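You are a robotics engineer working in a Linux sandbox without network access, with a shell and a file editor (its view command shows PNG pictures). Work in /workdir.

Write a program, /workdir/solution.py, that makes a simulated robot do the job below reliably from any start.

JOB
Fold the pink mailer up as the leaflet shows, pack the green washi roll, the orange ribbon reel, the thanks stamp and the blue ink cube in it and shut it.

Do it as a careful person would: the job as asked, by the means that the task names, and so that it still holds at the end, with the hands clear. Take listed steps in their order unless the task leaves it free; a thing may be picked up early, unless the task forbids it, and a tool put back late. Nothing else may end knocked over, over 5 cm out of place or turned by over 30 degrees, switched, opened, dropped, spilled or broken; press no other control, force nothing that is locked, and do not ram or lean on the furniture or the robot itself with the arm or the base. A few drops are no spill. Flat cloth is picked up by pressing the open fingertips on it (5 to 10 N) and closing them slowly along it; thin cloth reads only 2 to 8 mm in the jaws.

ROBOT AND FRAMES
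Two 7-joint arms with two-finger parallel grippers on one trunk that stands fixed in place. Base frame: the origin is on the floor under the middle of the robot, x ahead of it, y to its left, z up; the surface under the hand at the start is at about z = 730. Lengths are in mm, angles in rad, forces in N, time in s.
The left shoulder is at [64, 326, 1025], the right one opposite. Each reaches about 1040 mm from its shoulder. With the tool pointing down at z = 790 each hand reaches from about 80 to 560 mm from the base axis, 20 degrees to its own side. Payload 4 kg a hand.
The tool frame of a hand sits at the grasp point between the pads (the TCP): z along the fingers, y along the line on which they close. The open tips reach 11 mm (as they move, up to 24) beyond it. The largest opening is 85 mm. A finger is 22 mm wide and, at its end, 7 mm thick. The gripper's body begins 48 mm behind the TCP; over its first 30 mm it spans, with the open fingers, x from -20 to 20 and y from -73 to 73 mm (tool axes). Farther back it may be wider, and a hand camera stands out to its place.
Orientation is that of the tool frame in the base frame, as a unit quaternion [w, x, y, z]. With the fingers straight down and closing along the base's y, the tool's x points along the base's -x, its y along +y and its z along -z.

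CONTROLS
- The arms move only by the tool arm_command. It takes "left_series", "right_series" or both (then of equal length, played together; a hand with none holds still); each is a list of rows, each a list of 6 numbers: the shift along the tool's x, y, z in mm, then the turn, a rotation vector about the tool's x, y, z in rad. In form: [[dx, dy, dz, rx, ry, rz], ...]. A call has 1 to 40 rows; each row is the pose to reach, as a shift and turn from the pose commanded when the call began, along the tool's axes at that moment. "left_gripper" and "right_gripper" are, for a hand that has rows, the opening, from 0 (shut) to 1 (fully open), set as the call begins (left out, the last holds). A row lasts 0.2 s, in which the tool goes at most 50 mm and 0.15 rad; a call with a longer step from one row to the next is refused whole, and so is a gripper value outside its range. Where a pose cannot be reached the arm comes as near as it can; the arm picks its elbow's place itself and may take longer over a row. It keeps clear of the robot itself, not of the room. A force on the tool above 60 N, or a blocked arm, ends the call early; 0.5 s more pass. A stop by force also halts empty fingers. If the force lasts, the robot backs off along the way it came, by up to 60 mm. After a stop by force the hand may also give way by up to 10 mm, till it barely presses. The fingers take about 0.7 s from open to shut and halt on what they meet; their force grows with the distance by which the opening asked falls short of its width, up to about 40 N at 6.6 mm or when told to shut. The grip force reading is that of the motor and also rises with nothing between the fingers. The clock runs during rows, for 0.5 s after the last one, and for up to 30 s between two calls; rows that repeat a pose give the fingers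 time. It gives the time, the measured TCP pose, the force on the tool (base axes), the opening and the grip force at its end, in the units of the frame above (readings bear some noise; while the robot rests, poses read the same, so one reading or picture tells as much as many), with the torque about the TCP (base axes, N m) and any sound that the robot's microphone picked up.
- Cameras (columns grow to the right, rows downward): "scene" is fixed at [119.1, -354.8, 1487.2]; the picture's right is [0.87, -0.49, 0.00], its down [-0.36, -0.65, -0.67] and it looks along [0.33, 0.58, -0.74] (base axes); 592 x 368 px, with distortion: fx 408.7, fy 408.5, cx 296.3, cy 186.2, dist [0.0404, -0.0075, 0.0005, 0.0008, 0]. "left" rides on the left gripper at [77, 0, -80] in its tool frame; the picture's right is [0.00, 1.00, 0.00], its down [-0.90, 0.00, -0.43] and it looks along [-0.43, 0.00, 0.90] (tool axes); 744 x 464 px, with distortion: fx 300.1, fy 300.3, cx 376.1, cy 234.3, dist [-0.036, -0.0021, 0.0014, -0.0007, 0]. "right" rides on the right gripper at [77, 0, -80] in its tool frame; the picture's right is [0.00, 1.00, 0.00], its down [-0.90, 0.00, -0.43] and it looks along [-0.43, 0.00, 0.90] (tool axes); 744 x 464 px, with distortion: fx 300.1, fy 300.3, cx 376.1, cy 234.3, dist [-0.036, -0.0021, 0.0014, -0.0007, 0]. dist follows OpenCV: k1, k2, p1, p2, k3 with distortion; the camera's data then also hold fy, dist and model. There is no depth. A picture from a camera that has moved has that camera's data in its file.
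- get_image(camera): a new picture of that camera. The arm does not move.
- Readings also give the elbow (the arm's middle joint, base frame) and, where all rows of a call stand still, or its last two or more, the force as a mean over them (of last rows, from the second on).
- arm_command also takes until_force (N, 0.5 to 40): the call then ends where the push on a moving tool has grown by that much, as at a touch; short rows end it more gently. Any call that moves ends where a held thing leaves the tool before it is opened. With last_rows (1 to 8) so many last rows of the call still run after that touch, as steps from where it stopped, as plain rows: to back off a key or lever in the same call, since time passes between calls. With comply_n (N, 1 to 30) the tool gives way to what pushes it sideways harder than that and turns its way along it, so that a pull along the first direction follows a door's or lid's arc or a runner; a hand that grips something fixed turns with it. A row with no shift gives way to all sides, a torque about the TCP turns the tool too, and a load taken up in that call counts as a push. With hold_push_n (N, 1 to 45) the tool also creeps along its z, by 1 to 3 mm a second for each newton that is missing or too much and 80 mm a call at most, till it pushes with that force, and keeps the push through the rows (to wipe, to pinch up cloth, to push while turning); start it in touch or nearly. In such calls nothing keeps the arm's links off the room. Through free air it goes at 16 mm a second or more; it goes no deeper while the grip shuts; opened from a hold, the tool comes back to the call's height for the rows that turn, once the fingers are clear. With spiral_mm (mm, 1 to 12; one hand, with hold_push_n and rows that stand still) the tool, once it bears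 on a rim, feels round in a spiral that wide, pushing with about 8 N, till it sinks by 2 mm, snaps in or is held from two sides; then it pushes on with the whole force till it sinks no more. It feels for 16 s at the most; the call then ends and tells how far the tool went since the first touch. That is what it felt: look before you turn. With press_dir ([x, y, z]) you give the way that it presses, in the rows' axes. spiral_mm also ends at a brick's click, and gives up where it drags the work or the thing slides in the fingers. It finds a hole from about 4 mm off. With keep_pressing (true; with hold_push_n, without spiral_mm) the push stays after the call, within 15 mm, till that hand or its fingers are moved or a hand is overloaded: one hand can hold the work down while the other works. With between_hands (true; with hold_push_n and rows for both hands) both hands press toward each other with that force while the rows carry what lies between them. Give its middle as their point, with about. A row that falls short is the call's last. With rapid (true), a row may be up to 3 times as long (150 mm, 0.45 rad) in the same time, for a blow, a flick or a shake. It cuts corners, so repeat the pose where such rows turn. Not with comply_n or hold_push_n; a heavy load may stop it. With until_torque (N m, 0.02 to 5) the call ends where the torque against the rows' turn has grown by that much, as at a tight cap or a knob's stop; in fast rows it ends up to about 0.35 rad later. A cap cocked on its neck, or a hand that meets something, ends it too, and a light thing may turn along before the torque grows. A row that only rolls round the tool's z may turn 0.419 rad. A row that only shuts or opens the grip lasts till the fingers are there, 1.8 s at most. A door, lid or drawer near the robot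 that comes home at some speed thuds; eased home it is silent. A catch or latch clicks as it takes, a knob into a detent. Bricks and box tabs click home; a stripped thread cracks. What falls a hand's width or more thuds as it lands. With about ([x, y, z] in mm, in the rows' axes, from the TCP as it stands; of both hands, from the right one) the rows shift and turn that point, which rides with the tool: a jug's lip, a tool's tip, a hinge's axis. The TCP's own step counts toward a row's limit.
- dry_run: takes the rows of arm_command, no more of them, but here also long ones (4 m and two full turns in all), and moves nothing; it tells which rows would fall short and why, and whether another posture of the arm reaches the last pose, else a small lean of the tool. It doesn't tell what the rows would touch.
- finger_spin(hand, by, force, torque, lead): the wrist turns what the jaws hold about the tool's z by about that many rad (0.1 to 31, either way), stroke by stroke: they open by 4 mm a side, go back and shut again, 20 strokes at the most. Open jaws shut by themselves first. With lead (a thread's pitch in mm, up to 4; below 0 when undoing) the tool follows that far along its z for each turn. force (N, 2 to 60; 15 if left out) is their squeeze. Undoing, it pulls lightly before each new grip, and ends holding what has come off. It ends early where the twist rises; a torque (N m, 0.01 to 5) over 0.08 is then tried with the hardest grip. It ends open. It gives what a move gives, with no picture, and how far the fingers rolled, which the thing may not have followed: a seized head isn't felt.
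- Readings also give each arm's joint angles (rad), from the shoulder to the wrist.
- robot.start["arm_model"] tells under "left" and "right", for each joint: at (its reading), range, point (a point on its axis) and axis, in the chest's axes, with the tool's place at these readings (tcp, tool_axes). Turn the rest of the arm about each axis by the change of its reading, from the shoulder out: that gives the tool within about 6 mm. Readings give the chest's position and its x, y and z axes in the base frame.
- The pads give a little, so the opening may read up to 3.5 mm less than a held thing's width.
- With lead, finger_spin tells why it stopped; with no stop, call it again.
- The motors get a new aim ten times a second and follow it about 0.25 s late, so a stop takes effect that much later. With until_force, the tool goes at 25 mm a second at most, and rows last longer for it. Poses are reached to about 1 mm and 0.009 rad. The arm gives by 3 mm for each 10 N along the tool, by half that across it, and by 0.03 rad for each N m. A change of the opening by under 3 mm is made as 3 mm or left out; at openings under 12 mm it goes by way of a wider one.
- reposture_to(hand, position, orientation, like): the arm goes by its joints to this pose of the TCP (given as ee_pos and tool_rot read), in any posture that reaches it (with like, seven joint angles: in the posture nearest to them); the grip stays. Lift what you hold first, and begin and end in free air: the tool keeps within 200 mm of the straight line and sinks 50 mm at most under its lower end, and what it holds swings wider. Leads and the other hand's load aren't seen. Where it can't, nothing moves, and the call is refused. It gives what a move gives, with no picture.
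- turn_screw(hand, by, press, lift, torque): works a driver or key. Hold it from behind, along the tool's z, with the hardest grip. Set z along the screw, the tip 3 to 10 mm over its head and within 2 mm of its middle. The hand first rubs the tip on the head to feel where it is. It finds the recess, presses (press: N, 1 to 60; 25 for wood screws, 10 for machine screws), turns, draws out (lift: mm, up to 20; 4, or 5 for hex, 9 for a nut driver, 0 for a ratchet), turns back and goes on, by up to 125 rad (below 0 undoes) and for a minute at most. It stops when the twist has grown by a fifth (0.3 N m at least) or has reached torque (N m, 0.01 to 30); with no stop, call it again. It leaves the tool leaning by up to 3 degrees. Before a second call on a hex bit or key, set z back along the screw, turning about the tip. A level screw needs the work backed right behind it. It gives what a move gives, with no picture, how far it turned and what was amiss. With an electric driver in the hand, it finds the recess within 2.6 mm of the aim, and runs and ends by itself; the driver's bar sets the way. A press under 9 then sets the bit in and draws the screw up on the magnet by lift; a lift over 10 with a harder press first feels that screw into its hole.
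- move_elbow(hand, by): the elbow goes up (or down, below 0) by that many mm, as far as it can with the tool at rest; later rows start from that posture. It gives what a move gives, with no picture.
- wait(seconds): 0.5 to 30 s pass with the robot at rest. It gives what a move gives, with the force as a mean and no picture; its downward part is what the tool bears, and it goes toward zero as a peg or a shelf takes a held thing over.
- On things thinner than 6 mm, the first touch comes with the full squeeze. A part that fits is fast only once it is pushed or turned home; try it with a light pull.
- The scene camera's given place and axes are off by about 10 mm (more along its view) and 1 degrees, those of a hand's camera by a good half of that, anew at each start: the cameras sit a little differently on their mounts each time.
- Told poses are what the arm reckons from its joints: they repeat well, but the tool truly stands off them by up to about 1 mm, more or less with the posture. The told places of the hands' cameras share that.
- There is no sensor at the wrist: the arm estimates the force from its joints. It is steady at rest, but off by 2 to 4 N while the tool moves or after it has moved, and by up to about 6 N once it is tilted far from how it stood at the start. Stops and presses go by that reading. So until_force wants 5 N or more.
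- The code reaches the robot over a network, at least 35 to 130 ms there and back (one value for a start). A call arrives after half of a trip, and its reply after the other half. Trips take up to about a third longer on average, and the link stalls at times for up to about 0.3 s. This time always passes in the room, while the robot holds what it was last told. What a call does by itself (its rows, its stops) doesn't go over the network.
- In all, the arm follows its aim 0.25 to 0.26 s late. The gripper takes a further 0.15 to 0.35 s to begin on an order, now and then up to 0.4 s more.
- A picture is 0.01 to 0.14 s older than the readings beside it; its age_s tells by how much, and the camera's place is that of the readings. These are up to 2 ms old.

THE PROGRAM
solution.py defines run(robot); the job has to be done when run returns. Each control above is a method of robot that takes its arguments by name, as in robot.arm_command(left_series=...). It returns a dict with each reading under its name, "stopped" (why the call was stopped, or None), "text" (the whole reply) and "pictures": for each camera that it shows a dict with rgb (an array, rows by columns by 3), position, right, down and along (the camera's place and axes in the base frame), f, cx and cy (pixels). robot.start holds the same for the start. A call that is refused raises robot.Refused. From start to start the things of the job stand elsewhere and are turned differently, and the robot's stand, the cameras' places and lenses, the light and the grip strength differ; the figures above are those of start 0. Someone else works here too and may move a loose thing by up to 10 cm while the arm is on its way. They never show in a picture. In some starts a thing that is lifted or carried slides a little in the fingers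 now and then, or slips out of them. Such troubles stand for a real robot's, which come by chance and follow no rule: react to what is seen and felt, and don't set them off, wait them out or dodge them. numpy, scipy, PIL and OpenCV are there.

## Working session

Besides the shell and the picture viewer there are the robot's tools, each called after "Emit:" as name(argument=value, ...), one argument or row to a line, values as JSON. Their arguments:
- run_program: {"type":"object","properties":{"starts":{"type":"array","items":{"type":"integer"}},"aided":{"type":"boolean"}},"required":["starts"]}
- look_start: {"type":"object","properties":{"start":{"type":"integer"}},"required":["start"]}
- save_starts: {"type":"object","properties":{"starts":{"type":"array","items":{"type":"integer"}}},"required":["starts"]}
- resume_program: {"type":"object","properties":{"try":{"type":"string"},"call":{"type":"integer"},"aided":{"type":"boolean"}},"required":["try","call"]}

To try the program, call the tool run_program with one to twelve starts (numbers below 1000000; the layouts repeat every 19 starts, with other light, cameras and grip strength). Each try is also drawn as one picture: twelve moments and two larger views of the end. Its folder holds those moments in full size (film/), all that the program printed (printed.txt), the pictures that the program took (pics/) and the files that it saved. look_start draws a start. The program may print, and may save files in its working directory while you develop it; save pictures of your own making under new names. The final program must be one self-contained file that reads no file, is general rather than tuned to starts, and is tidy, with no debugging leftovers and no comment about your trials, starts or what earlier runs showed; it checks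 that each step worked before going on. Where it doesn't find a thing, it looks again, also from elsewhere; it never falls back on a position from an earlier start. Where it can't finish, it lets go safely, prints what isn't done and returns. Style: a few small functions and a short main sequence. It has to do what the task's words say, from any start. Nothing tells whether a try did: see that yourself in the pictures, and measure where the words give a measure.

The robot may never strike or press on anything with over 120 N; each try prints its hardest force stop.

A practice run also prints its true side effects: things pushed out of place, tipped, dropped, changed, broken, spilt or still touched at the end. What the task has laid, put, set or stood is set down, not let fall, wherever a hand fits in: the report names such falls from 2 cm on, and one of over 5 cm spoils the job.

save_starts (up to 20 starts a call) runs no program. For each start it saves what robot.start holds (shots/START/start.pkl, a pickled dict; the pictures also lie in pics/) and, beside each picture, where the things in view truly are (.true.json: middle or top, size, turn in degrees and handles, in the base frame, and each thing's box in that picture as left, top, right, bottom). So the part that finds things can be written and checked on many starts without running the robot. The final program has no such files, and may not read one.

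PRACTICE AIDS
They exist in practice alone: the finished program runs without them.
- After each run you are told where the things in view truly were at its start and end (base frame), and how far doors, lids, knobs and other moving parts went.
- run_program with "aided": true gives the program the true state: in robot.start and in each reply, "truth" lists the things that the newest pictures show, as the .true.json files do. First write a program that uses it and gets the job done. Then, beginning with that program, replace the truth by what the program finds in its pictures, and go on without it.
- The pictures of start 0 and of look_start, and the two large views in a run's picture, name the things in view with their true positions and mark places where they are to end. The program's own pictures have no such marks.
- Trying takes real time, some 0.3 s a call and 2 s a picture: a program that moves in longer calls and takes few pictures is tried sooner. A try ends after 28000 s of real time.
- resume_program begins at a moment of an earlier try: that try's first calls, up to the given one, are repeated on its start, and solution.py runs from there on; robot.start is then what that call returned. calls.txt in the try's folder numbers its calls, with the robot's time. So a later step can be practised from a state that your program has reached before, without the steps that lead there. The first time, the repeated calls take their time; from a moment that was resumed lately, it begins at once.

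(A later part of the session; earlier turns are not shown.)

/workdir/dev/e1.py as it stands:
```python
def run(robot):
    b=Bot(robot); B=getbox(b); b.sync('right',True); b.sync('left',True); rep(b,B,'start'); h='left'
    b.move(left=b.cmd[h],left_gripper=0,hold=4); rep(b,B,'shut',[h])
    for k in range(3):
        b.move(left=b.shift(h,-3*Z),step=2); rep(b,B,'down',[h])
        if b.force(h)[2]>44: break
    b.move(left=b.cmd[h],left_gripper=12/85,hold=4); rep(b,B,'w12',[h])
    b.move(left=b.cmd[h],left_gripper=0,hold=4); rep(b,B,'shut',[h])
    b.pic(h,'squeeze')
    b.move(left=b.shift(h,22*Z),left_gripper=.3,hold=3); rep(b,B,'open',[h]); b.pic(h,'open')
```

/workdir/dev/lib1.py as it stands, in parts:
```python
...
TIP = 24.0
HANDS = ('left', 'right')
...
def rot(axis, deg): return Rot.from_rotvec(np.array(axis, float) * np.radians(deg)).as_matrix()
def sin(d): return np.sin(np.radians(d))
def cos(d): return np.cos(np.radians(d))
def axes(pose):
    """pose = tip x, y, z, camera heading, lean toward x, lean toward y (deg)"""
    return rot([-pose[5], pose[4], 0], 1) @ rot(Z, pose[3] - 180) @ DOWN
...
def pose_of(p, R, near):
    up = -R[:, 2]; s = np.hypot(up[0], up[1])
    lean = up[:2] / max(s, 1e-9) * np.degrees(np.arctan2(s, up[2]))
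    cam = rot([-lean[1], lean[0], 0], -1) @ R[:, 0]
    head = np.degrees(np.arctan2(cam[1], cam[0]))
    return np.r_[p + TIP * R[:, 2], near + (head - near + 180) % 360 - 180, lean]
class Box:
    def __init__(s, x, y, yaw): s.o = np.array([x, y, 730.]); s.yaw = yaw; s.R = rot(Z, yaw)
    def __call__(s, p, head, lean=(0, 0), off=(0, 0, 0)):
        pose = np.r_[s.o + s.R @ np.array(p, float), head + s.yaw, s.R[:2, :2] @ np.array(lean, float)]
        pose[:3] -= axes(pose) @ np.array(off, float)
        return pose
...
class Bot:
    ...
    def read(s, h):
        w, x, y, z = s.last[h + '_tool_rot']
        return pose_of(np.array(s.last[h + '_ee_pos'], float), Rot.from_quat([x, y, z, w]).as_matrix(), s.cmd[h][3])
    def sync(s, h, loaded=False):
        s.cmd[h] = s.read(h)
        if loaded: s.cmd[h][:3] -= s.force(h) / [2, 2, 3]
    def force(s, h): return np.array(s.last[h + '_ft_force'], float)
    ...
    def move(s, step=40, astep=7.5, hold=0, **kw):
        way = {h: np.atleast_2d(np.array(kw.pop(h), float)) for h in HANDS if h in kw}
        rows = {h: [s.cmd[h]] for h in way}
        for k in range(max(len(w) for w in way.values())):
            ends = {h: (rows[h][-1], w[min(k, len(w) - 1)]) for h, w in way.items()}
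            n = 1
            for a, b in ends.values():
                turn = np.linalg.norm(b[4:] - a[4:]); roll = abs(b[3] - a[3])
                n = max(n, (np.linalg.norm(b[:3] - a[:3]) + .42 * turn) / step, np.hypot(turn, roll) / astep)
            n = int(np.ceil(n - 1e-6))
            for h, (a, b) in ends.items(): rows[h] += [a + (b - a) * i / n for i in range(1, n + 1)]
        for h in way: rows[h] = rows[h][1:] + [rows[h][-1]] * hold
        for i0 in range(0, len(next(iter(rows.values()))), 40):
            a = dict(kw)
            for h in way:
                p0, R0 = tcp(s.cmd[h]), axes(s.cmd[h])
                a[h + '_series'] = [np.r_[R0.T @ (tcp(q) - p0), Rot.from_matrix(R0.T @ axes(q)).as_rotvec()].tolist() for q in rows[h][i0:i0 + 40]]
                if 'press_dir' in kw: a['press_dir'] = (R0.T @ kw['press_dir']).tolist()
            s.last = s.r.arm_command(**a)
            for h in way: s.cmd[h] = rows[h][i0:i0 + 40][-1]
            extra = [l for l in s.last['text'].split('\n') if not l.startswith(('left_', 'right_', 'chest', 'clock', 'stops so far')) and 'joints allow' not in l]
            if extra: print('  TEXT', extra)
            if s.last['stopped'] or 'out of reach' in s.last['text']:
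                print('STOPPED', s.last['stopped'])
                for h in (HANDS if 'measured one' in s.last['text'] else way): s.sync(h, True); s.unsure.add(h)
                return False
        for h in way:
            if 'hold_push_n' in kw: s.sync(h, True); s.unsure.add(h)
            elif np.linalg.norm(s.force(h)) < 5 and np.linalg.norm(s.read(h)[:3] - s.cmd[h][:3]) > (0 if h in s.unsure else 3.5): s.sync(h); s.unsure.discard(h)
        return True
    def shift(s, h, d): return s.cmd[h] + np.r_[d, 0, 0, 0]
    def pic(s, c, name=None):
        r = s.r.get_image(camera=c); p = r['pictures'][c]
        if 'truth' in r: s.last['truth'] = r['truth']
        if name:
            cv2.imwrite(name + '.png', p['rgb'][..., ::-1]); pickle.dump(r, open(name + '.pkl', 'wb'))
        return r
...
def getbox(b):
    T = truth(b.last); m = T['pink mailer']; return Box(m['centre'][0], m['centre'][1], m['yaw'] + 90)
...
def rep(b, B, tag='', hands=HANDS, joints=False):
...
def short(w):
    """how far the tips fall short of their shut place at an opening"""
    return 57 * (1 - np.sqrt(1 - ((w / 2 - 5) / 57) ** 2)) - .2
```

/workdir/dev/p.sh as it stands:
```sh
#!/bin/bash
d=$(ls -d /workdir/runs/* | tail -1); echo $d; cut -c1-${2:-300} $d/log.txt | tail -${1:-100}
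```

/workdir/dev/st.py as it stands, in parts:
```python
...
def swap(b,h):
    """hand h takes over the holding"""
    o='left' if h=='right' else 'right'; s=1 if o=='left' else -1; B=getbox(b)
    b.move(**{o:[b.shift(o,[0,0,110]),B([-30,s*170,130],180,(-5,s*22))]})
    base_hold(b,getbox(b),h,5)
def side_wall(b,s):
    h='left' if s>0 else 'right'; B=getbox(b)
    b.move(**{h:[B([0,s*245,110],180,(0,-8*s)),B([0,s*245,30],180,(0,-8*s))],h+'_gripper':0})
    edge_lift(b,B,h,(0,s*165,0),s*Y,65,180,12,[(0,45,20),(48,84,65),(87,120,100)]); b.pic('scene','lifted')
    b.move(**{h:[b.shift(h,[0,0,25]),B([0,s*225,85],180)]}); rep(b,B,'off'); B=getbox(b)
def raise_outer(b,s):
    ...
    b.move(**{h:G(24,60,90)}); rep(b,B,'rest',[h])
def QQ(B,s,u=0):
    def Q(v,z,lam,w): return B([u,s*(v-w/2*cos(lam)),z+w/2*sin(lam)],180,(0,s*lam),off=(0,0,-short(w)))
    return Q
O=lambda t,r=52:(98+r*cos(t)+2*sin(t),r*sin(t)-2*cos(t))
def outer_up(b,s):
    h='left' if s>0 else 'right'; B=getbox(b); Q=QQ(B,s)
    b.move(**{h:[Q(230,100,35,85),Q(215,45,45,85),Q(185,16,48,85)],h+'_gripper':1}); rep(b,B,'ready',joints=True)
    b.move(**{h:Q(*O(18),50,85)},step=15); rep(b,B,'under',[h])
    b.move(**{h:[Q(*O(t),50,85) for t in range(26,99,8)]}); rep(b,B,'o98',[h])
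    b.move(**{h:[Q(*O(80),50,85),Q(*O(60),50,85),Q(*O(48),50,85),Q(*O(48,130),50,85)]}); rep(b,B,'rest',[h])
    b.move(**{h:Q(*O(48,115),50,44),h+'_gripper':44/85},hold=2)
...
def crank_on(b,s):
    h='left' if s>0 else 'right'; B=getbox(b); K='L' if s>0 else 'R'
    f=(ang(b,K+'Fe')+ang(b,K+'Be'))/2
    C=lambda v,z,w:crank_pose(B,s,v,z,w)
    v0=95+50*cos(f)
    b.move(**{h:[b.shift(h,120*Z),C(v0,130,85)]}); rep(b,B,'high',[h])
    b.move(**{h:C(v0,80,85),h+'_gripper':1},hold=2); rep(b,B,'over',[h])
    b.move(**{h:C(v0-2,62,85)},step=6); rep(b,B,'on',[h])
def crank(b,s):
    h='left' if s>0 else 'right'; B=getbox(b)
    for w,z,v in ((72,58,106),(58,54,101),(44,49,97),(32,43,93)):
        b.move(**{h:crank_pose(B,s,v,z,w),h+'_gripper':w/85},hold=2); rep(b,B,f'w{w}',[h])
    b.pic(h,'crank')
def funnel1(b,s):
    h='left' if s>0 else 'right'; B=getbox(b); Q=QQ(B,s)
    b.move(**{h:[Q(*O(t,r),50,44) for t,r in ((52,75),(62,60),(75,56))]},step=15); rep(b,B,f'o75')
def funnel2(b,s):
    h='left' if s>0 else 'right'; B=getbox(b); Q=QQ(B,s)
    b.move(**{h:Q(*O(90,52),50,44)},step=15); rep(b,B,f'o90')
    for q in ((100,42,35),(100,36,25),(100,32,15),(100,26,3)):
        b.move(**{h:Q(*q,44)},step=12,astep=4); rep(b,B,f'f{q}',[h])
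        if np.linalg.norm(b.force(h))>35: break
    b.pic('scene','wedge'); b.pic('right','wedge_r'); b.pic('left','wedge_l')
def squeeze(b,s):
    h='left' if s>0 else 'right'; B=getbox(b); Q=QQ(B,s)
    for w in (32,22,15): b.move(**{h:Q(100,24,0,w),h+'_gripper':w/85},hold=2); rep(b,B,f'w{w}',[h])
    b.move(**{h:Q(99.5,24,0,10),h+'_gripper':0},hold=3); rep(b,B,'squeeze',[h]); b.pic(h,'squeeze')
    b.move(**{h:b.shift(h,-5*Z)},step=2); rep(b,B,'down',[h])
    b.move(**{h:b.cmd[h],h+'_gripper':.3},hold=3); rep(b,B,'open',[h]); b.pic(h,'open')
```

Emit:
resume_program(
  try="runs/035_start0",
  call=100,
  aided=true,
)

```text
start 0: the program ran to its end; ended at 220 s after 9 calls; force stops 0; side effects: swap box right front ear is still touched; swap box right back ear is still touched; swap box left roll is still touched; swap box lid is still touched; swap box right dust is still touched; picture: runs/036_start0/film.png
truly, at the start (base frame, mm): pink mailer middle [412.0, 252.0, 731.0], turned -63.0 degrees; green washi roll middle [314.0, -5.0, 743.0], turned 75.0 degrees; pink mailer inside top [416.0, 254.0, 733.0], turned -63.0 degrees; orange ribbon reel middle [387.0, -114.0, 743.0], turned -125.0 degrees; thanks stamp middle [291.0, -88.0, 743.0], turned -99.0 degrees; blue ink cube middle [410.0, -31.0, 743.0], turned -111.0 degrees; pink mailer back wall middle [497.0, 296.0, 731.0], turned to -0.0 degrees (shut 90.0, open 0.0); teal t-shirt middle [588.0, -250.0, 763.0], its own corners (two of the hem, then the upper outer ends) [[509.0, -197.0, 732.0], [684.0, -177.0, 735.0], [655.0, -245.0, 731.0], [566.0, -253.0, 731.0]], the middle of its top edge [652.0, -267.0, 732.0], 18% lying open; pink mailer right back ear middle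 [553.0, 185.0, 731.0], turned to 0.0 degrees (shut 90.0, open 0.0); pink mailer lid middle [581.0, 338.0, 731.0], turned to -0.0 degrees (shut 90.0, open 0.0); pink mailer right outer wall middle [472.0, 136.0, 731.0], turned to 0.0 degrees (shut 90.0, open 0.0); pink mailer left back ear middle [439.0, 405.0, 731.0], turned to 0.0 degrees (shut 90.0, open 0.0); pink mailer left outer wall middle [353.0, 367.0, 731.0], turned to 0.0 degrees (shut 90.0, open 0.0); pink mailer front wall middle [328.0, 208.0, 731.0], turned to 0.0 degrees (shut 90.0, open 0.0); pink mailer right lid wing middle [632.0, 241.0, 731.0], turned to 0.0 degrees (shut 90.0, open 0.0); pink mailer right wall top middle [488.0, 105.0, 731.0], turned to 0.0 degrees (shut 90.0, open 0.0)
truly, at the end (base frame, mm): pink mailer middle [504.0, 288.0, 731.0], turned -87.0 degrees; green washi roll middle [314.0, -5.0, 743.0], turned 75.0 degrees; pink mailer inside top [508.0, 288.0, 733.0], turned -87.0 degrees; orange ribbon reel middle [387.0, -114.0, 743.0], turned -125.0 degrees; blue ink cube middle [410.0, -31.0, 743.0], turned -111.0 degrees; pink mailer left inner wall middle [499.0, 378.0, 764.0], turned to 96.0 degrees (shut 90.0, open 0.0); pink mailer left outer wall middle [499.0, 386.0, 763.0], turned to 90.4 degrees (shut 90.0, open 0.0); pink mailer left front ear middle [464.0, 381.0, 761.0], turned to 90.0 degrees (shut 90.0, open 0.0); pink mailer right front ear middle [474.0, 191.0, 761.0], turned to 89.6 degrees (shut 90.0, open 0.0); pink mailer right back ear middle [545.0, 192.0, 763.0], turned to 84.4 degrees (shut 90.0, open 0.0); pink mailer right outer wall middle [511.0, 158.0, 732.0], turned to 0.4 degrees (shut 90.0, open 0.0); pink mailer right lid wing middle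 [573.0, 181.0, 858.0], turned to -1.6 degrees (shut 90.0, open 0.0); pink mailer right wall top middle [512.0, 123.0, 732.0], turned to -0.3 degrees (shut 90.0, open 0.0); pink mailer back wall middle [569.0, 291.0, 763.0], turned to 88.4 degrees (shut 90.0, open 0.0); pink mailer front wall middle [441.0, 284.0, 763.0], turned to 91.2 degrees (shut 90.0, open 0.0); pink mailer lid middle [567.0, 291.0, 857.0], turned to 3.9 degrees (shut 90.0, open 0.0)
truly, parts that move: pink mailer back wall turns from 90 (shut) to 0 (open) degrees: -0 at the start, -0 to 88.5 on the way, 88.4 at the end; pink mailer right back ear turns from 90 (shut) to 0 (open) degrees: 0 at the start, 0 to 86.9 on the way, 84.4 at the end; pink mailer lid turns from 90 (shut) to 0 (open) degrees: -0 at the start, -0 to 4.3 on the way, 3.9 at the end; pink mailer right outer wall turns from 90 (shut) to 0 (open) degrees: 0 at the start, 0 to 0.5 on the way, 0.4 at the end; pink mailer left back ear turns from 90 (shut) to 0 (open) degrees: 0 at the start, 0 to 0 on the way, 0 at the end; pink mailer left outer wall turns from 90 (shut) to 0 (open) degrees: 0 at the start, 0 to 90.6 on the way, 90.4 at the end; pink mailer front wall turns from 90 (shut) to 0 (open) degrees: 0 at the start, 0 to 91.6 on the way, 91.2 at the end; pink mailer right lid wing turns from 90 (shut) to 0 (open) degrees: 0 at the start, -1.9 to 0.1 on the way, -1.6 at the end
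```

```bash
cd /workdir; dev/p.sh 60 220
```

```text
/workdir/runs/036_start0
[start] t=208 l:(21,93,17) e(-2,-0,11) F(-3,-1,34) w14 r:(1,-92,51) e(-1,0,1) F(-1,1,2) w32 | box(0,0,1) y0 t0 F=90 B=87 LFe=90 RFe=89 RBe=85 Lo=90 Lt=69 Li=107 Rw=-2 
[shut] t=211 l:(22,94,16) e(-1,1,10) F(-1,4,30) w10 | box(1,-1,2) y0 t0 Lt=72 Li=108 
[down] t=212 l:(22,94,16) e(-0,1,13) F(-5,1,40) w10 | box(1,-1,1) y0 t0 Lt=76 Li=104 
  TEXT ['heard: click, click']
[down] t=213 l:(23,94,15) e(0,1,16) F(-2,2,37) w10 | box(1,-1,1) y0 t0 Lt=81 Li=99 
[down] t=214 l:(23,94,15) e(0,1,18) F(-3,4,48) w10 | box(1,-1,2) y0 t0 B=88 Lt=85 Li=95 
[w12] t=217 l:(23,94,15) e(0,0,0) F(1,0,1) w12 | box(2,-1,1) y0 t0 F=91 RBe=84 Li=95 
[shut] t=219 l:(23,94,15) e(0,-0,-0) F(0,2,2) w9 | box(3,-1,2) y0 t0 B=88 Li=96 
[open] t=220 l:(21,92,16) e(0,0,0) F(2,3,2) w25 | box(1,-1,1) y1 t0 lid=4 Lo=90 
```

```bash
cd /workdir
python - <<'E'
s=open('dev/lib1.py').read()
s=s.replace("""    def __call__(s, p, head, lean=(0, 0), off=(0, 0, 0)):
        pose = np.r_[s.o + s.R @ np.array(p, float), head + s.yaw, s.R[:2, :2] @ np.array(lean, float)]
""","""    def __call__(s, p, head, lean=(0, 0), off=(0, 0, 0), pitch=0):
        pose = np.r_[s.o + s.R @ np.array(p, float), head + s.yaw, s.R[:2, :2] @ np.array(lean, float)]
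        R = axes(pose) @ rot(Y, -pitch); pose = pose_of(pose[:3] - TIP * R[:, 2], R, pose[3])
""")
s=s.replace("""        for i0 in range(0, len(next(iter(rows.values()))), 40):
            a = dict(kw)
""","""        i0 = -40
        while (i0 := i0 + 40) < len(next(iter(rows.values()))):
            a = dict(kw)
""")
s=s.replace("""                for h in (HANDS if 'measured one' in s.last['text'] else way): s.sync(h, True); s.unsure.add(h)
""","""                for h in (HANDS if 'measured one' in s.last['text'] else way): s.sync(h, 'measured one' not in s.last['text']); s.unsure.add(h)
                if 'held thing left' in str(s.last['stopped']):
                    k = i0 + int(s.last['stopped'].split()[3]) - 1
                    return s.move(step, astep, **{h: rows[h][k:] for h in way}, **kw)
""")
open('dev/lib1.py','w').write(s)
s=open('dev/st.py').read()
s=s.replace("""def QQ(B,s,u=0):
    def Q(v,z,lam,w): return B([u,s*(v-w/2*cos(lam)),z+w/2*sin(lam)],180,(0,s*lam),off=(0,0,-short(w)))
""","""def QQ(B,s):
    def Q(v,z,lam,w,u=0,pitch=0): return B([u,s*(v-w/2*cos(lam)),z+w/2*sin(lam)],180,(0,s*lam),off=(0,0,-short(w)),pitch=pitch)
""")
i=s.index('def funnel1')
s=s[:i]+'''def funnel1(b,s):
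    h='left' if s>0 else 'right'; B=getbox(b); Q=QQ(B,s)
    b.move(**{h:[Q(*O(t,r),50,44,20,10) for t,r in ((48,105),(52,75),(62,60),(75,56))]},step=15); rep(b,B,f'o75')
def funnel2(b,s):
    h='left' if s>0 else 'right'; B=getbox(b); Q=QQ(B,s)
    b.move(**{h:[Q(*O(90,52),50,44,20,12)]+[Q(100,z,lam,44,22,p) for z,lam,p in ((42,35,18),(36,25,24),(32,15,30),(28,0,37))]},step=12,astep=5); rep(b,B,'wedge',joints=True)
    for w in (32,22,14,0): b.move(**{h:Q(100,27,0,max(w,10),22,37),h+'_gripper':w/85},hold=1); rep(b,B,f'w{w}',[h])
    b.move(**{h:b.cmd[h],h+'_gripper':14/85},hold=1); rep(b,B,'loose',[h])
    b.move(**{h:Q(101,8,0,14,22,37)},step=5); rep(b,B,'palm',[h])
    b.move(**{h:Q(99.5,6,0,10,22,37),h+'_gripper':0},hold=3); rep(b,B,'shut',[h])
    for k in range(5):
        b.move(**{h:b.shift(h,-3*Z)},step=2); rep(b,B,'down',[h])
        if b.force(h)[2]>44: break
    b.move(**{h:Q(99.5,15,0,10,22,37)}); rep(b,B,'eased',[h])
'''
open('dev/st.py','w').write(s)
open('dev/e1.py','w').write('''def run(robot):
    b=Bot(robot); B=getbox(b); b.sync('right',True); rep(b,B,'start')
    swap(b,'left'); side_wall(b,-1); raise_outer(b,-1); outer_up(b,-1)
    crank_on(b,1); funnel1(b,-1); crank(b,1); funnel2(b,-1); b.pic('scene','side1')
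''')
E
cat dev/lib1.py dev/st.py dev/e1.py > solution.py; python -c "import ast;ast.parse(open('solution.py').read())"
```

```text
(no output)
```

Emit:
resume_program(
  try="runs/028_start0",
  call=63,
  aided=true,
)

```text
start 0: the program ran to its end; ended at 244 s after 46 calls; force stops 0; side effects: swap box left back ear is still touched; swap box right side is still touched; swap box right roll is still touched; swap box right inner is still touched; swap box left front ear is still touched; swap box left dust is still touched; picture: runs/037_start0/film.png
truly, at the start (base frame, mm): pink mailer middle [412.0, 252.0, 731.0], turned -63.0 degrees; green washi roll middle [314.0, -5.0, 743.0], turned 75.0 degrees; pink mailer inside top [416.0, 254.0, 733.0], turned -63.0 degrees; orange ribbon reel middle [387.0, -114.0, 743.0], turned -125.0 degrees; thanks stamp middle [291.0, -88.0, 743.0], turned -99.0 degrees; blue ink cube middle [410.0, -31.0, 743.0], turned -111.0 degrees; pink mailer back wall middle [497.0, 296.0, 731.0], turned to -0.0 degrees (shut 90.0, open 0.0); teal t-shirt middle [588.0, -250.0, 763.0], its own corners (two of the hem, then the upper outer ends) [[509.0, -197.0, 732.0], [684.0, -177.0, 735.0], [655.0, -245.0, 731.0], [566.0, -253.0, 731.0]], the middle of its top edge [652.0, -267.0, 732.0], 18% lying open; pink mailer right back ear middle [553.0, 185.0, 731.0], turned to 0.0 degrees (shut 90.0, open 0.0); pink mailer lid middle [581.0, 338.0, 731.0], turned to -0.0 degrees (shut 90.0, open 0.0); pink mailer right outer wall middle [472.0, 136.0, 731.0], turned to 0.0 degrees (shut 90.0, open 0.0); pink mailer left back ear middle [439.0, 405.0, 731.0], turned to 0.0 degrees (shut 90.0, open 0.0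); pink mailer left outer wall middle [353.0, 367.0, 731.0], turned to 0.0 degrees (shut 90.0, open 0.0); pink mailer front wall middle [328.0, 208.0, 731.0], turned to 0.0 degrees (shut 90.0, open 0.0); pink mailer right lid wing middle [632.0, 241.0, 731.0], turned to 0.0 degrees (shut 90.0, open 0.0); pink mailer right wall top middle [488.0, 105.0, 731.0], turned to 0.0 degrees (shut 90.0, open 0.0)
truly, at the end (base frame, mm): pink mailer middle [423.0, 312.0, 731.0], turned -85.0 degrees; green washi roll middle [314.0, -5.0, 743.0], turned 75.0 degrees; pink mailer inside top [427.0, 312.0, 733.0], turned -85.0 degrees; orange ribbon reel middle [387.0, -114.0, 743.0], turned -125.0 degrees; thanks stamp middle [291.0, -88.0, 743.0], turned -99.0 degrees; blue ink cube middle [410.0, -31.0, 743.0], turned -111.0 degrees; pink mailer right inner wall middle [431.0, 220.0, 766.0], turned to 115.1 degrees (shut 90.0, open 0.0); pink mailer right outer wall middle [431.0, 214.0, 763.0], turned to 90.2 degrees (shut 90.0, open 0.0); pink mailer right wall top middle [431.0, 217.0, 796.0], turned to 64.8 degrees (shut 90.0, open 0.0); pink mailer right front ear middle [397.0, 214.0, 761.0], turned to 89.7 degrees (shut 90.0, open 0.0); pink mailer left front ear middle [380.0, 404.0, 761.0], turned to 87.8 degrees (shut 90.0, open 0.0); pink mailer left back ear middle [449.0, 413.0, 762.0], turned to 83.2 degrees (shut 90.0, open 0.0); pink mailer left outer wall middle [411.0, 439.0, 743.0], turned to 21.6 degrees (shut 90.0, open 0.0); pink mailer left inner wall middle [408.0, 479.0, 788.0], turned to 59.0 degrees (shut 90.0, open 0.0); pink mailer left wall top middle [408.0, 471.0, 756.0], turned to 0.2 degrees (shut 90.0, open 0.0); pink mailer left lid wing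 middle [475.0, 427.0, 858.0], turned to -0.1 degrees (shut 90.0, open 0.0)
truly, parts that move: pink mailer back wall turns from 90 (shut) to 0 (open) degrees: -0 at the start, -0 to 89.9 on the way, 89.9 at the end; pink mailer right back ear turns from 90 (shut) to 0 (open) degrees: 0 at the start, 0 to 97.5 on the way, 89.8 at the end; pink mailer lid turns from 90 (shut) to 0 (open) degrees: -0 at the start, -0 to 8.5 on the way, 8.4 at the end; pink mailer right outer wall turns from 90 (shut) to 0 (open) degrees: 0 at the start, -0.1 to 94.1 on the way, 90.2 at the end; pink mailer left back ear turns from 90 (shut) to 0 (open) degrees: 0 at the start, 0 to 83.8 on the way, 83.2 at the end; pink mailer left outer wall turns from 90 (shut) to 0 (open) degrees: 0 at the start, 0 to 55.1 on the way, 21.6 at the end; pink mailer front wall turns from 90 (shut) to 0 (open) degrees: 0 at the start, 0 to 92.1 on the way, 92.1 at the end; pink mailer right lid wing turns from 90 (shut) to 0 (open) degrees: 0 at the start, 0 to 0.6 on the way, 0.6 at the end
```

```bash
cd /workdir; dev/p.sh 70 200
```

```text
/workdir/runs/037_start0
[start] t=155 l:(0,171,119) e(0,0,0) F(0,0,0) w43 r:(7,-14,5) e(-1,-2,9) F(-3,-5,26) | box(0,0,1) y0 t0 F=69 B=63 LFe=71 LBe=69 RFe=74 RBe=70 Li=59 
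[held] t=163 l:(4,14,4) e(-2,-1,8) F(-4,-1,25) r:(-33,-172,121) e(-0,-0,0) F(-0,2,-1) | box(0,0,1) y0 t0 lid=8 Lo=24 
[pushed] t=168 l:(4,14,4) e(-2,-1,8) F(-4,-1,24) r:(1,-234,0) e(-3,-7,5) F(-6,-13,14) | box(0,0,1) y0 t0 
[lift45] t=172 r:(2,-211,46) e(-1,-3,2) F(-1,-6,7) | box(0,3,1) y0 t0 Rt=14 Ri=34 
[lift84] t=176 r:(1,-161,57) e(-0,0,2) F(-1,0,7) | box(0,3,1) y0 t0 Rt=7 Ri=94 
[lift120] t=179 r:(1,-126,28) e(-1,-0,1) F(-2,-1,3) | box(0,3,1) y0 t0 RBe=73 Rt=8 Ri=142 
[off] t=180 l:(5,17,4) e(-1,2,8) F(-4,2,25) r:(-1,-225,85) e(0,0,0) F(-1,2,1) | box(0,3,1) y0 t0 RBe=70 Rt=1 Ri=72 
[at] t=182 r:(-0,-179,38) e(-0,0,0) F(-0,1,0) w43 | box(1,-0,1) y0 t0 Ro=1 
[pinch] t=184 r:(-0,-178,38) e(-0,1,-0) F(0,2,2) w3 | box(1,-0,1) y0 t0 Ri=72 
  TEXT ['right hand out of reach, approached as far as the arm can: row 9 (row 9: the arm would meet the other arm; short by 8.0 mm and 0.07 rad)']
STOPPED None
[lift] t=186 l:(5,13,4) e(-1,1,8) F(-3,-0,24) q[ 0.1  0.8  0.7  2.3 -1.5  0.9 -1.4] r:(-0,-133,91) e(0,0,-1) F(0,1,-3) w3 q[ 0.9  1.2 -0.5  0.5  0.6  1.7  2.1] | box(1,-1,1) y0 t0 Ro=51 Ri=54 
[down] t=188 r:(-0,-164,70) e(0,0,0) F(-3,3,-0) w3 | box(1,-1,1) y0 t0 Ro=27 Rt=0 Ri=57 
[let go] t=190 r:(1,-164,68) e(1,-0,-1) F(-1,1,0) w43 | box(1,-1,1) y0 t0 Ro=22 Ri=59 
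[rest] t=191 r:(1,-172,118) e(1,-1,-1) F(-2,2,-1) w43 | box(1,-1,1) y0 t0 
[ready] t=193 l:(4,14,4) e(-1,1,8) F(-2,-1,26) q[ 0.1  0.8  0.7  2.3 -1.5  0.9 -1.4] r:(1,-146,36) e(1,0,-2) F(-0,1,1) w85 q[ 0.   1.2 -0.9  1.8  0.5  0.1  2.4] | box(0,0,1) y0 t0 
[under] t=194 r:(1,-111,36) e(1,-1,-1) F(1,-3,-1) w85 | box(0,0,1) y0 t0 Ro=20 Ri=71 
[o98] t=197 r:(1,-57,76) e(1,-2,0) F(-2,-3,1) w85 | box(0,0,1) y0 t0 F=67 B=59 RFe=100 RBe=98 Ro=94 Ri=69 
[rest] t=199 r:(1,-150,118) e(1,-1,-1) F(-0,4,-2) w85 | box(0,0,1) y0 t0 RFe=74 RBe=70 Ro=44 
[high] t=208 l:(-2,110,115) e(0,0,0) F(0,-0,-1) | box(-1,1,1) y0 t0 
[over] t=210 l:(0,111,66) e(-0,0,-0) F(-0,0,-0) w85 | box(-1,1,1) y0 t0 
[on] t=211 l:(2,111,52) e(1,2,4) F(1,1,6) w87 | box(-1,1,1) y0 t0 LFe=70 LBe=67 
[o75] t=214 l:(2,109,51) e(1,2,2) F(0,2,5) w87 r:(22,-100,68) e(2,-1,-1) F(-2,0,-1) w44 | box(0,1,1) y1 t0 RFe=84 RBe=82 Lo=23 Ro=74 Rt=2 Ri=78 
[w72] t=216 l:(1,106,52) e(1,1,3) F(-0,1,4) w72 | box(0,0,1) y0 t0 LFe=74 LBe=70 RFe=85 RBe=84 Ro=72 Ri=81 
[w58] t=217 l:(0,101,51) e(0,1,2) F(1,1,4) w58 | box(0,0,1) y0 t0 LFe=80 LBe=76 RBe=86 
[w44] t=219 l:(0,98,49) e(0,1,3) F(-0,2,6) w42 | box(0,0,1) y0 t0 LFe=85 LBe=80 RBe=87 Lo=22 
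[w32] t=221 l:(1,94,46) e(1,1,4) F(-2,-1,10) w32 | box(0,0,2) y0 t0 LFe=88 LBe=84 RFe=89 RBe=88 
[wedge] t=225 l:(0,94,46) e(0,1,4) F(-2,-0,10) w32 q[-0.3  0.5 -0.   2.1 -0.2  0.5  2. ] r:(26,-80,29) e(2,-2,3) F(-1,-1,6) w45 q[1.6 1.1 0.7 1.4 0.  0.5 1.9] | box(0,0,1) y0 t0 B=89 RFe=90 RBe=90 Ro=
[w32] t=227 r:(24,-85,25) e(1,-1,-1) F(-2,3,1) w32 | box(0,0,1) y0 t0 Rt=12 Ri=140 
[w22] t=228 r:(24,-90,26) e(2,-1,-1) F(-1,5,-0) w24 | box(1,-2,1) y0 t0 LFe=87 Rt=24 Ri=135 
[w14] t=230 r:(23,-94,27) e(1,-1,-1) F(-1,5,-0) w17 | box(1,-2,1) y-1 t0 LBe=82 Rt=39 Ri=130 
[w0] t=232 r:(24,-97,26) e(2,-2,-1) F(-1,-1,-0) w9 | box(1,-2,1) y-1 t0 Rt=57 Ri=122 
[loose] t=235 r:(23,-95,26) e(1,0,-1) F(1,3,-2) w14 | box(1,-2,2) y-1 t0 Rt=48 Ri=124 
[palm] t=236 r:(24,-95,18) e(2,-1,10) F(-4,-2,17) w15 | box(-0,-2,1) y-1 t0 Rt=51 Ri=122 
[shut] t=238 r:(24,-98,17) e(2,-3,11) F(-6,-3,20) w9 | box(1,-2,1) y-1 t0 Rt=57 
[down] t=238 r:(24,-98,17) e(2,-3,14) F(-5,-4,23) w9 | box(1,-2,1) y-1 t0 Rt=58 Ri=121 
[down] t=240 r:(24,-97,17) e(2,-3,17) F(-8,-7,26) w9 | box(1,-2,1) y-1 t0 Rt=60 Ri=120 
[down] t=240 r:(25,-97,17) e(3,-3,20) F(-7,-6,32) w9 | box(1,-2,1) y-1 t0 Rt=61 Ri=119 
[down] t=242 r:(25,-97,17) e(3,-2,23) F(-12,-12,37) w9 | box(1,-2,1) y-1 t0 Rt=62 Ri=118 
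[down] t=243 r:(26,-96,16) e(4,-2,25) F(-7,-10,43) w9 | box(1,-1,1) y-1 t0 LBe=83 Rt=64 Ri=116 
[eased] t=243 r:(24,-96,16) e(2,-2,1) F(-1,1,5) w9 | box(1,-1,2) y-1 t0 LFe=88 Rt=65 Ri=115 
```

```bash
cd /workdir; tail -14 runs/037_start0/calls.txt | tr '\n' ';'; python - <<'E'
s=open('dev/st.py').read()
i=s.index("    b.move(**{h:b.cmd[h],h+'_gripper':14/85},hold=1); rep(b,B,'loose',[h])")
s=s[:i]+'''def palm(b,s):
    h='left' if s>0 else 'right'; B=getbox(b); Q=QQ(B,s)
    for k in range(2):
        b.move(**{h:Q(100.5,24,0,13,22,37),h+'_gripper':13/85},hold=1); rep(b,B,'loose',[h])
        b.move(**{h:Q(100.5,14,0,13,22,37)},step=5)
        b.move(**{h:b.cmd[h]},hold=6,hold_push_n=42,press_dir=-Z); rep(b,B,'palm',[h])
        if 'click' not in b.last['text']:
            b.move(**{h:b.cmd[h],h+'_gripper':0},hold=6,hold_push_n=45,press_dir=-Z); rep(b,B,'shut',[h])
        if 'click' in b.last['text']: break
    b.move(**{h:b.shift(h,8*Z)}); rep(b,B,'eased',[h])
    b.move(**{h:Q(99.5,20,0,10,22,37),h+'_gripper':0},hold=1); rep(b,B,'eased',[h])
def second(b):
    B=getbox(b); C=Box(480,290,0)
    b.move(left=b.shift('left',80*Z)); rep(b,B,'uncrank')
    b.move(left=B([0,230,140],180,(0,20)),right=QQ(C,-1)(99.5,20,0,10,22,37),step=30); rep(b,C,'dragged',joints=True)
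    outer_up(b,1); funnel1(b,1); funnel2(b,1); palm(b,1)
'''
open('dev/st.py','w').write(s)
open('dev/e1.py','w').write('''def run(robot):
    b=Bot(robot); B=getbox(b); b.sync('left',True); rep(b,B,'start')
    palm(b,-1); second(b); b.pic('scene','side2')
''')
E
cat dev/lib1.py dev/st.py dev/e1.py > solution.py
```

```text
96 226.8 s arm_command;97 228.3 s arm_command;98 229.8 s arm_command;99 232.4 s arm_command;100 234.6 s arm_command;101 236.0 s arm_command;102 237.5 s arm_command;103 238.5 s arm_command;104 239.5 s arm_command;105 240.5 s arm_command;106 241.5 s arm_command;107 242.6 s arm_command;108 243.4 s arm_command;109 243.5 s get_image;
```

Emit:
resume_program(
  try="runs/037_start0",
  call=99,
  aided=true,
)

```text
start 0: the program ran to its end; ended at 331 s after 60 calls; force stops 1, the hardest at 62 N; side effects: swap box right side is still touched; swap box right roll is still touched; swap box right inner is still touched; swap box left roll is still touched; picture: runs/038_start0/film.png
truly, at the start (base frame, mm): pink mailer middle [412.0, 252.0, 731.0], turned -63.0 degrees; green washi roll middle [314.0, -5.0, 743.0], turned 75.0 degrees; pink mailer inside top [416.0, 254.0, 733.0], turned -63.0 degrees; orange ribbon reel middle [387.0, -114.0, 743.0], turned -125.0 degrees; thanks stamp middle [291.0, -88.0, 743.0], turned -99.0 degrees; blue ink cube middle [410.0, -31.0, 743.0], turned -111.0 degrees; pink mailer back wall middle [497.0, 296.0, 731.0], turned to -0.0 degrees (shut 90.0, open 0.0); teal t-shirt middle [588.0, -250.0, 763.0], its own corners (two of the hem, then the upper outer ends) [[509.0, -197.0, 732.0], [684.0, -177.0, 735.0], [655.0, -245.0, 731.0], [566.0, -253.0, 731.0]], the middle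 of its top edge [652.0, -267.0, 732.0], 18% lying open; pink mailer right back ear middle [553.0, 185.0, 731.0], turned to 0.0 degrees (shut 90.0, open 0.0); pink mailer lid middle [581.0, 338.0, 731.0], turned to -0.0 degrees (shut 90.0, open 0.0); pink mailer right outer wall middle [472.0, 136.0, 731.0], turned to 0.0 degrees (shut 90.0, open 0.0); pink mailer left back ear middle [439.0, 405.0, 731.0], turned to 0.0 degrees (shut 90.0, open 0.0); pink mailer left outer wall middle [353.0, 367.0, 731.0], turned to 0.0 degrees (shut 90.0, open 0.0); pink mailer front wall middle [328.0, 208.0, 731.0], turned to 0.0 degrees (shut 90.0, open 0.0); pink mailer right lid wing middle [632.0, 241.0, 731.0], turned to 0.0 degrees (shut 90.0, open 0.0); pink mailer right wall top middle [488.0, 105.0, 731.0], turned to 0.0 degrees (shut 90.0, open 0.0)
truly, at the end (base frame, mm): pink mailer middle [472.0, 300.0, 731.0], turned -88.0 degrees; green washi roll middle [314.0, -5.0, 743.0], turned 75.0 degrees; pink mailer inside top [476.0, 301.0, 733.0], turned -88.0 degrees; orange ribbon reel middle [387.0, -114.0, 743.0], turned -125.0 degrees; thanks stamp middle [291.0, -88.0, 743.0], turned -99.0 degrees; blue ink cube middle [410.0, -31.0, 743.0], turned -111.0 degrees; pink mailer right inner wall middle [475.0, 209.0, 764.0], turned to 98.9 degrees (shut 90.0, open 0.0); pink mailer right outer wall middle [476.0, 202.0, 763.0], turned to 90.0 degrees (shut 90.0, open 0.0); pink mailer left wall top middle [468.0, 396.0, 795.0], turned to 87.4 degrees (shut 90.0, open 0.0); pink mailer left inner wall middle [469.0, 385.0, 765.0], turned to 78.2 degrees (shut 90.0, open 0.0); pink mailer right back ear middle [512.0, 207.0, 763.0], turned to 89.6 degrees (shut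 90.0, open 0.0); pink mailer right wall top middle [475.0, 206.0, 795.0], turned to 81.5 degrees (shut 90.0, open 0.0); pink mailer left outer wall middle [468.0, 399.0, 763.0], turned to 89.0 degrees (shut 90.0, open 0.0); pink mailer left back ear middle [505.0, 397.0, 763.0], turned to 89.5 degrees (shut 90.0, open 0.0); pink mailer right front ear middle [440.0, 204.0, 762.0], turned to 89.6 degrees (shut 90.0, open 0.0); pink mailer left front ear middle [433.0, 394.0, 762.0], turned to 89.5 degrees (shut 90.0, open 0.0)
truly, parts that move: pink mailer back wall turns from 90 (shut) to 0 (open) degrees: -0 at the start, -0 to 89.7 on the way, 87.8 at the end; pink mailer right back ear turns from 90 (shut) to 0 (open) degrees: 0 at the start, 0 to 97.5 on the way, 89.6 at the end; pink mailer lid turns from 90 (shut) to 0 (open) degrees: -0 at the start, -0 to 8.5 on the way, 6.4 at the end; pink mailer right outer wall turns from 90 (shut) to 0 (open) degrees: 0 at the start, -0.1 to 94.1 on the way, 90 at the end; pink mailer left back ear turns from 90 (shut) to 0 (open) degrees: 0 at the start, 0 to 90 on the way, 89.5 at the end; pink mailer left outer wall turns from 90 (shut) to 0 (open) degrees: 0 at the start, 0 to 90.4 on the way, 89 at the end; pink mailer front wall turns from 90 (shut) to 0 (open) degrees: 0 at the start, 0 to 92.1 on the way, 90.2 at the end; pink mailer right lid wing turns from 90 (shut) to 0 (open) degrees: 0 at the start, 0 to 0.6 on the way, 0.5 at the end
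```

```bash
cd /workdir; dev/p.sh 70 200
```

```text
/workdir/runs/038_start0
[w32] t=278 l:(26,86,37) e(4,2,11) F(1,4,21) w39 | box(-5,2,1) y2 t0 Lt=89 Li=74 
[w22] t=279 l:(26,89,38) e(4,0,11) F(2,3,22) w35 | box(-5,2,1) y2 t0 Lo=89 Lt=92 Li=71 Rt=85 Ri=95 
[w14] t=280 l:(26,89,38) e(4,-4,11) F(2,-4,20) w35 | box(-5,2,1) y2 t0 
[w0] t=281 l:(26,89,38) e(4,-6,11) F(3,-7,20) w35 | box(-5,2,1) y2 t0 
  TEXT ['left hand out of reach, approached as far as the arm can: row 1 (row 1: joint 4 at its end (1 is at the shoulder); short by 6.0 mm and 0.017 rad)']
STOPPED None
[loose] t=282 l:(33,86,38) e(3,-4,7) F(7,-8,21) w35 | box(0,1,1) y0 t0 
  TEXT ['left hand out of reach, approached as far as the arm can: row 4 (row 4: joint 4 at its end (1 is at the shoulder); short by 6.0 mm and 0.017 rad)']
STOPPED None
[palm] t=286 l:(32,89,38) e(4,-7,15) F(8,-13,44) w35 | box(-1,2,1) y1 t0 Lt=93 Li=70 Rt=87 Ri=94 
[shut] t=292 l:(31,89,38) e(3,-7,15) F(7,-13,46) w35 | box(-1,3,1) y1 t0 Li=69 Rt=87 Ri=93 
[loose] t=293 l:(30,90,37) e(8,-4,13) F(13,-9,41) w35 | box(-1,3,1) y1 t0 B=87 
  TEXT ['stopped in row 2 (left hand): the force on the tool passed its limit at 62 N (the readings are from after the stop); the commanded pose is now the measured one']
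STOPPED stopped in row 2 (left hand): the force on the tool passed its limit at 62 N (the readings are from after the stop); the commanded pose is now the measured one
[palm] t=297 l:(32,91,39) e(-4,-0,15) F(-7,-0,44) w35 | box(-1,6,1) y0 t0 Lt=83 Li=84 
  TEXT ['stopped in row 1 (left hand): the held thing left the tool; the commanded pose is now the measured one']
STOPPED stopped in row 1 (left hand): the held thing left the tool; the commanded pose is now the measured one
  TEXT ['stopped in row 4 (left hand): the held thing left the tool; the commanded pose is now the measured one']
STOPPED stopped in row 4 (left hand): the held thing left the tool; the commanded pose is now the measured one
  TEXT ['stopped in row 3 (left hand): the held thing left the tool; the commanded pose is now the measured one']
STOPPED stopped in row 3 (left hand): the held thing left the tool; the commanded pose is now the measured one
  TEXT ['stopped in row 2 (left hand): the held thing left the tool; the commanded pose is now the measured one']
STOPPED stopped in row 2 (left hand): the held thing left the tool; the commanded pose is now the measured one
  TEXT ['stopped in row 1 (left hand): the held thing left the tool; the commanded pose is now the measured one']
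STOPPED stopped in row 1 (left hand): the held thing left the tool; the commanded pose is now the measured one
  TEXT ['stopped in row 1 (left hand): the held thing left the tool; the commanded pose is now the measured one']
STOPPED stopped in row 1 (left hand): the held thing left the tool; the commanded pose is now the measured one
  TEXT ['stopped in row 1 (left hand): the held thing left the tool; the commanded pose is now the measured one']
STOPPED stopped in row 1 (left hand): the held thing left the tool; the commanded pose is now the measured one
  TEXT ['stopped in row 1 (left hand): the held thing left the tool; the commanded pose is now the measured one']
STOPPED stopped in row 1 (left hand): the held thing left the tool; the commanded pose is now the measured one
  TEXT ['stopped in row 1 (left hand): the held thing left the tool; the commanded pose is now the measured one']
STOPPED stopped in row 1 (left hand): the held thing left the tool; the commanded pose is now the measured one
  TEXT ['stopped in row 1 (left hand): the held thing left the tool; the commanded pose is now the measured one']
STOPPED stopped in row 1 (left hand): the held thing left the tool; the commanded pose is now the measured one
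  TEXT ['stopped in row 1 (left hand): the held thing left the tool; the commanded pose is now the measured one']
STOPPED stopped in row 1 (left hand): the held thing left the tool; the commanded pose is now the measured one
  TEXT ['stopped in row 1 (left hand): the held thing left the tool; the commanded pose is now the measured one']
STOPPED stopped in row 1 (left hand): the held thing left the tool; the commanded pose is now the measured one
  TEXT ['stopped in row 1 (left hand): the held thing left the tool; the commanded pose is now the measured one']
STOPPED stopped in row 1 (left hand): the held thing left the tool; the commanded pose is now the measured one
  TEXT ['stopped in row 1 (left hand): the held thing left the tool; the commanded pose is now the measured one']
STOPPED stopped in row 1 (left hand): the held thing left the tool; the commanded pose is now the measured one
  TEXT ['stopped in row 1 (left hand): the held thing left the tool; the commanded pose is now the measured one']
STOPPED stopped in row 1 (left hand): the held thing left the tool; the commanded pose is now the measured one
  TEXT ['stopped in row 1 (left hand): the held thing left the tool; the commanded pose is now the measured one']
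STOPPED stopped in row 1 (left hand): the held thing left the tool; the commanded pose is now the measured one
  TEXT ['stopped in row 1 (left hand): the held thing left the tool; the commanded pose is now the measured one']
STOPPED stopped in row 1 (left hand): the held thing left the tool; the commanded pose is now the measured one
  TEXT ['stopped in row 1 (left hand): the held thing left the tool; the commanded pose is now the measured one']
STOPPED stopped in row 1 (left hand): the held thing left the tool; the commanded pose is now the measured one
  TEXT ['stopped in row 1 (left hand): the held thing left the tool; the commanded pose is now the measured one']
STOPPED stopped in row 1 (left hand): the held thing left the tool; the commanded pose is now the measured one
  TEXT ['stopped in row 1 (left hand): the held thing left the tool; the commanded pose is now the measured one']
STOPPED stopped in row 1 (left hand): the held thing left the tool; the commanded pose is now the measured one
  TEXT ['stopped in row 1 (left hand): the held thing left the tool; the commanded pose is now the measured one']
STOPPED stopped in row 1 (left hand): the held thing left the tool; the commanded pose is now the measured one
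  TEXT ['stopped in row 1 (left hand): the held thing left the tool; the commanded pose is now the measured one']
STOPPED stopped in row 1 (left hand): the held thing left the tool; the commanded pose is now the measured one
  TEXT ['stopped in row 1 (left hand): the held thing left the tool; the commanded pose is now the measured one']
STOPPED stopped in row 1 (left hand): the held thing left the tool; the commanded pose is now the measured one
  TEXT ['stopped in row 1 (left hand): the held thing left the tool; the commanded pose is now the measured one']
STOPPED stopped in row 1 (left hand): the held thing left the tool; the commanded pose is now the measured one
  TEXT ['stopped in row 1 (left hand): the held thing left the tool; the commanded pose is now the measured one']
STOPPED stopped in row 1 (left hand): the held thing left the tool; the commanded pose is now the measured one
[shut] t=329 l:(39,98,38) e(-1,5,17) F(-1,10,50) w35 | box(8,19,1) y-1 t0 Lt=86 Li=80 Rt=82 Ri=99 
[eased] t=330 l:(39,97,38) e(-1,4,9) F(-0,8,33) w35 | box(7,18,1) y-1 t0 Lo=90 Lt=84 Li=82 
  TEXT ['left hand out of reach, approached as far as the arm can: row 1 (row 1: joint 4 at its end (1 is at the shoulder); short by 6.0 mm and 0.017 rad)']
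STOPPED None
[eased] t=331 l:(34,95,39) e(6,1,14) F(13,2,42) w35 | box(5,16,1) y0 t0 Lo=89 Lt=87 Li=78 
```

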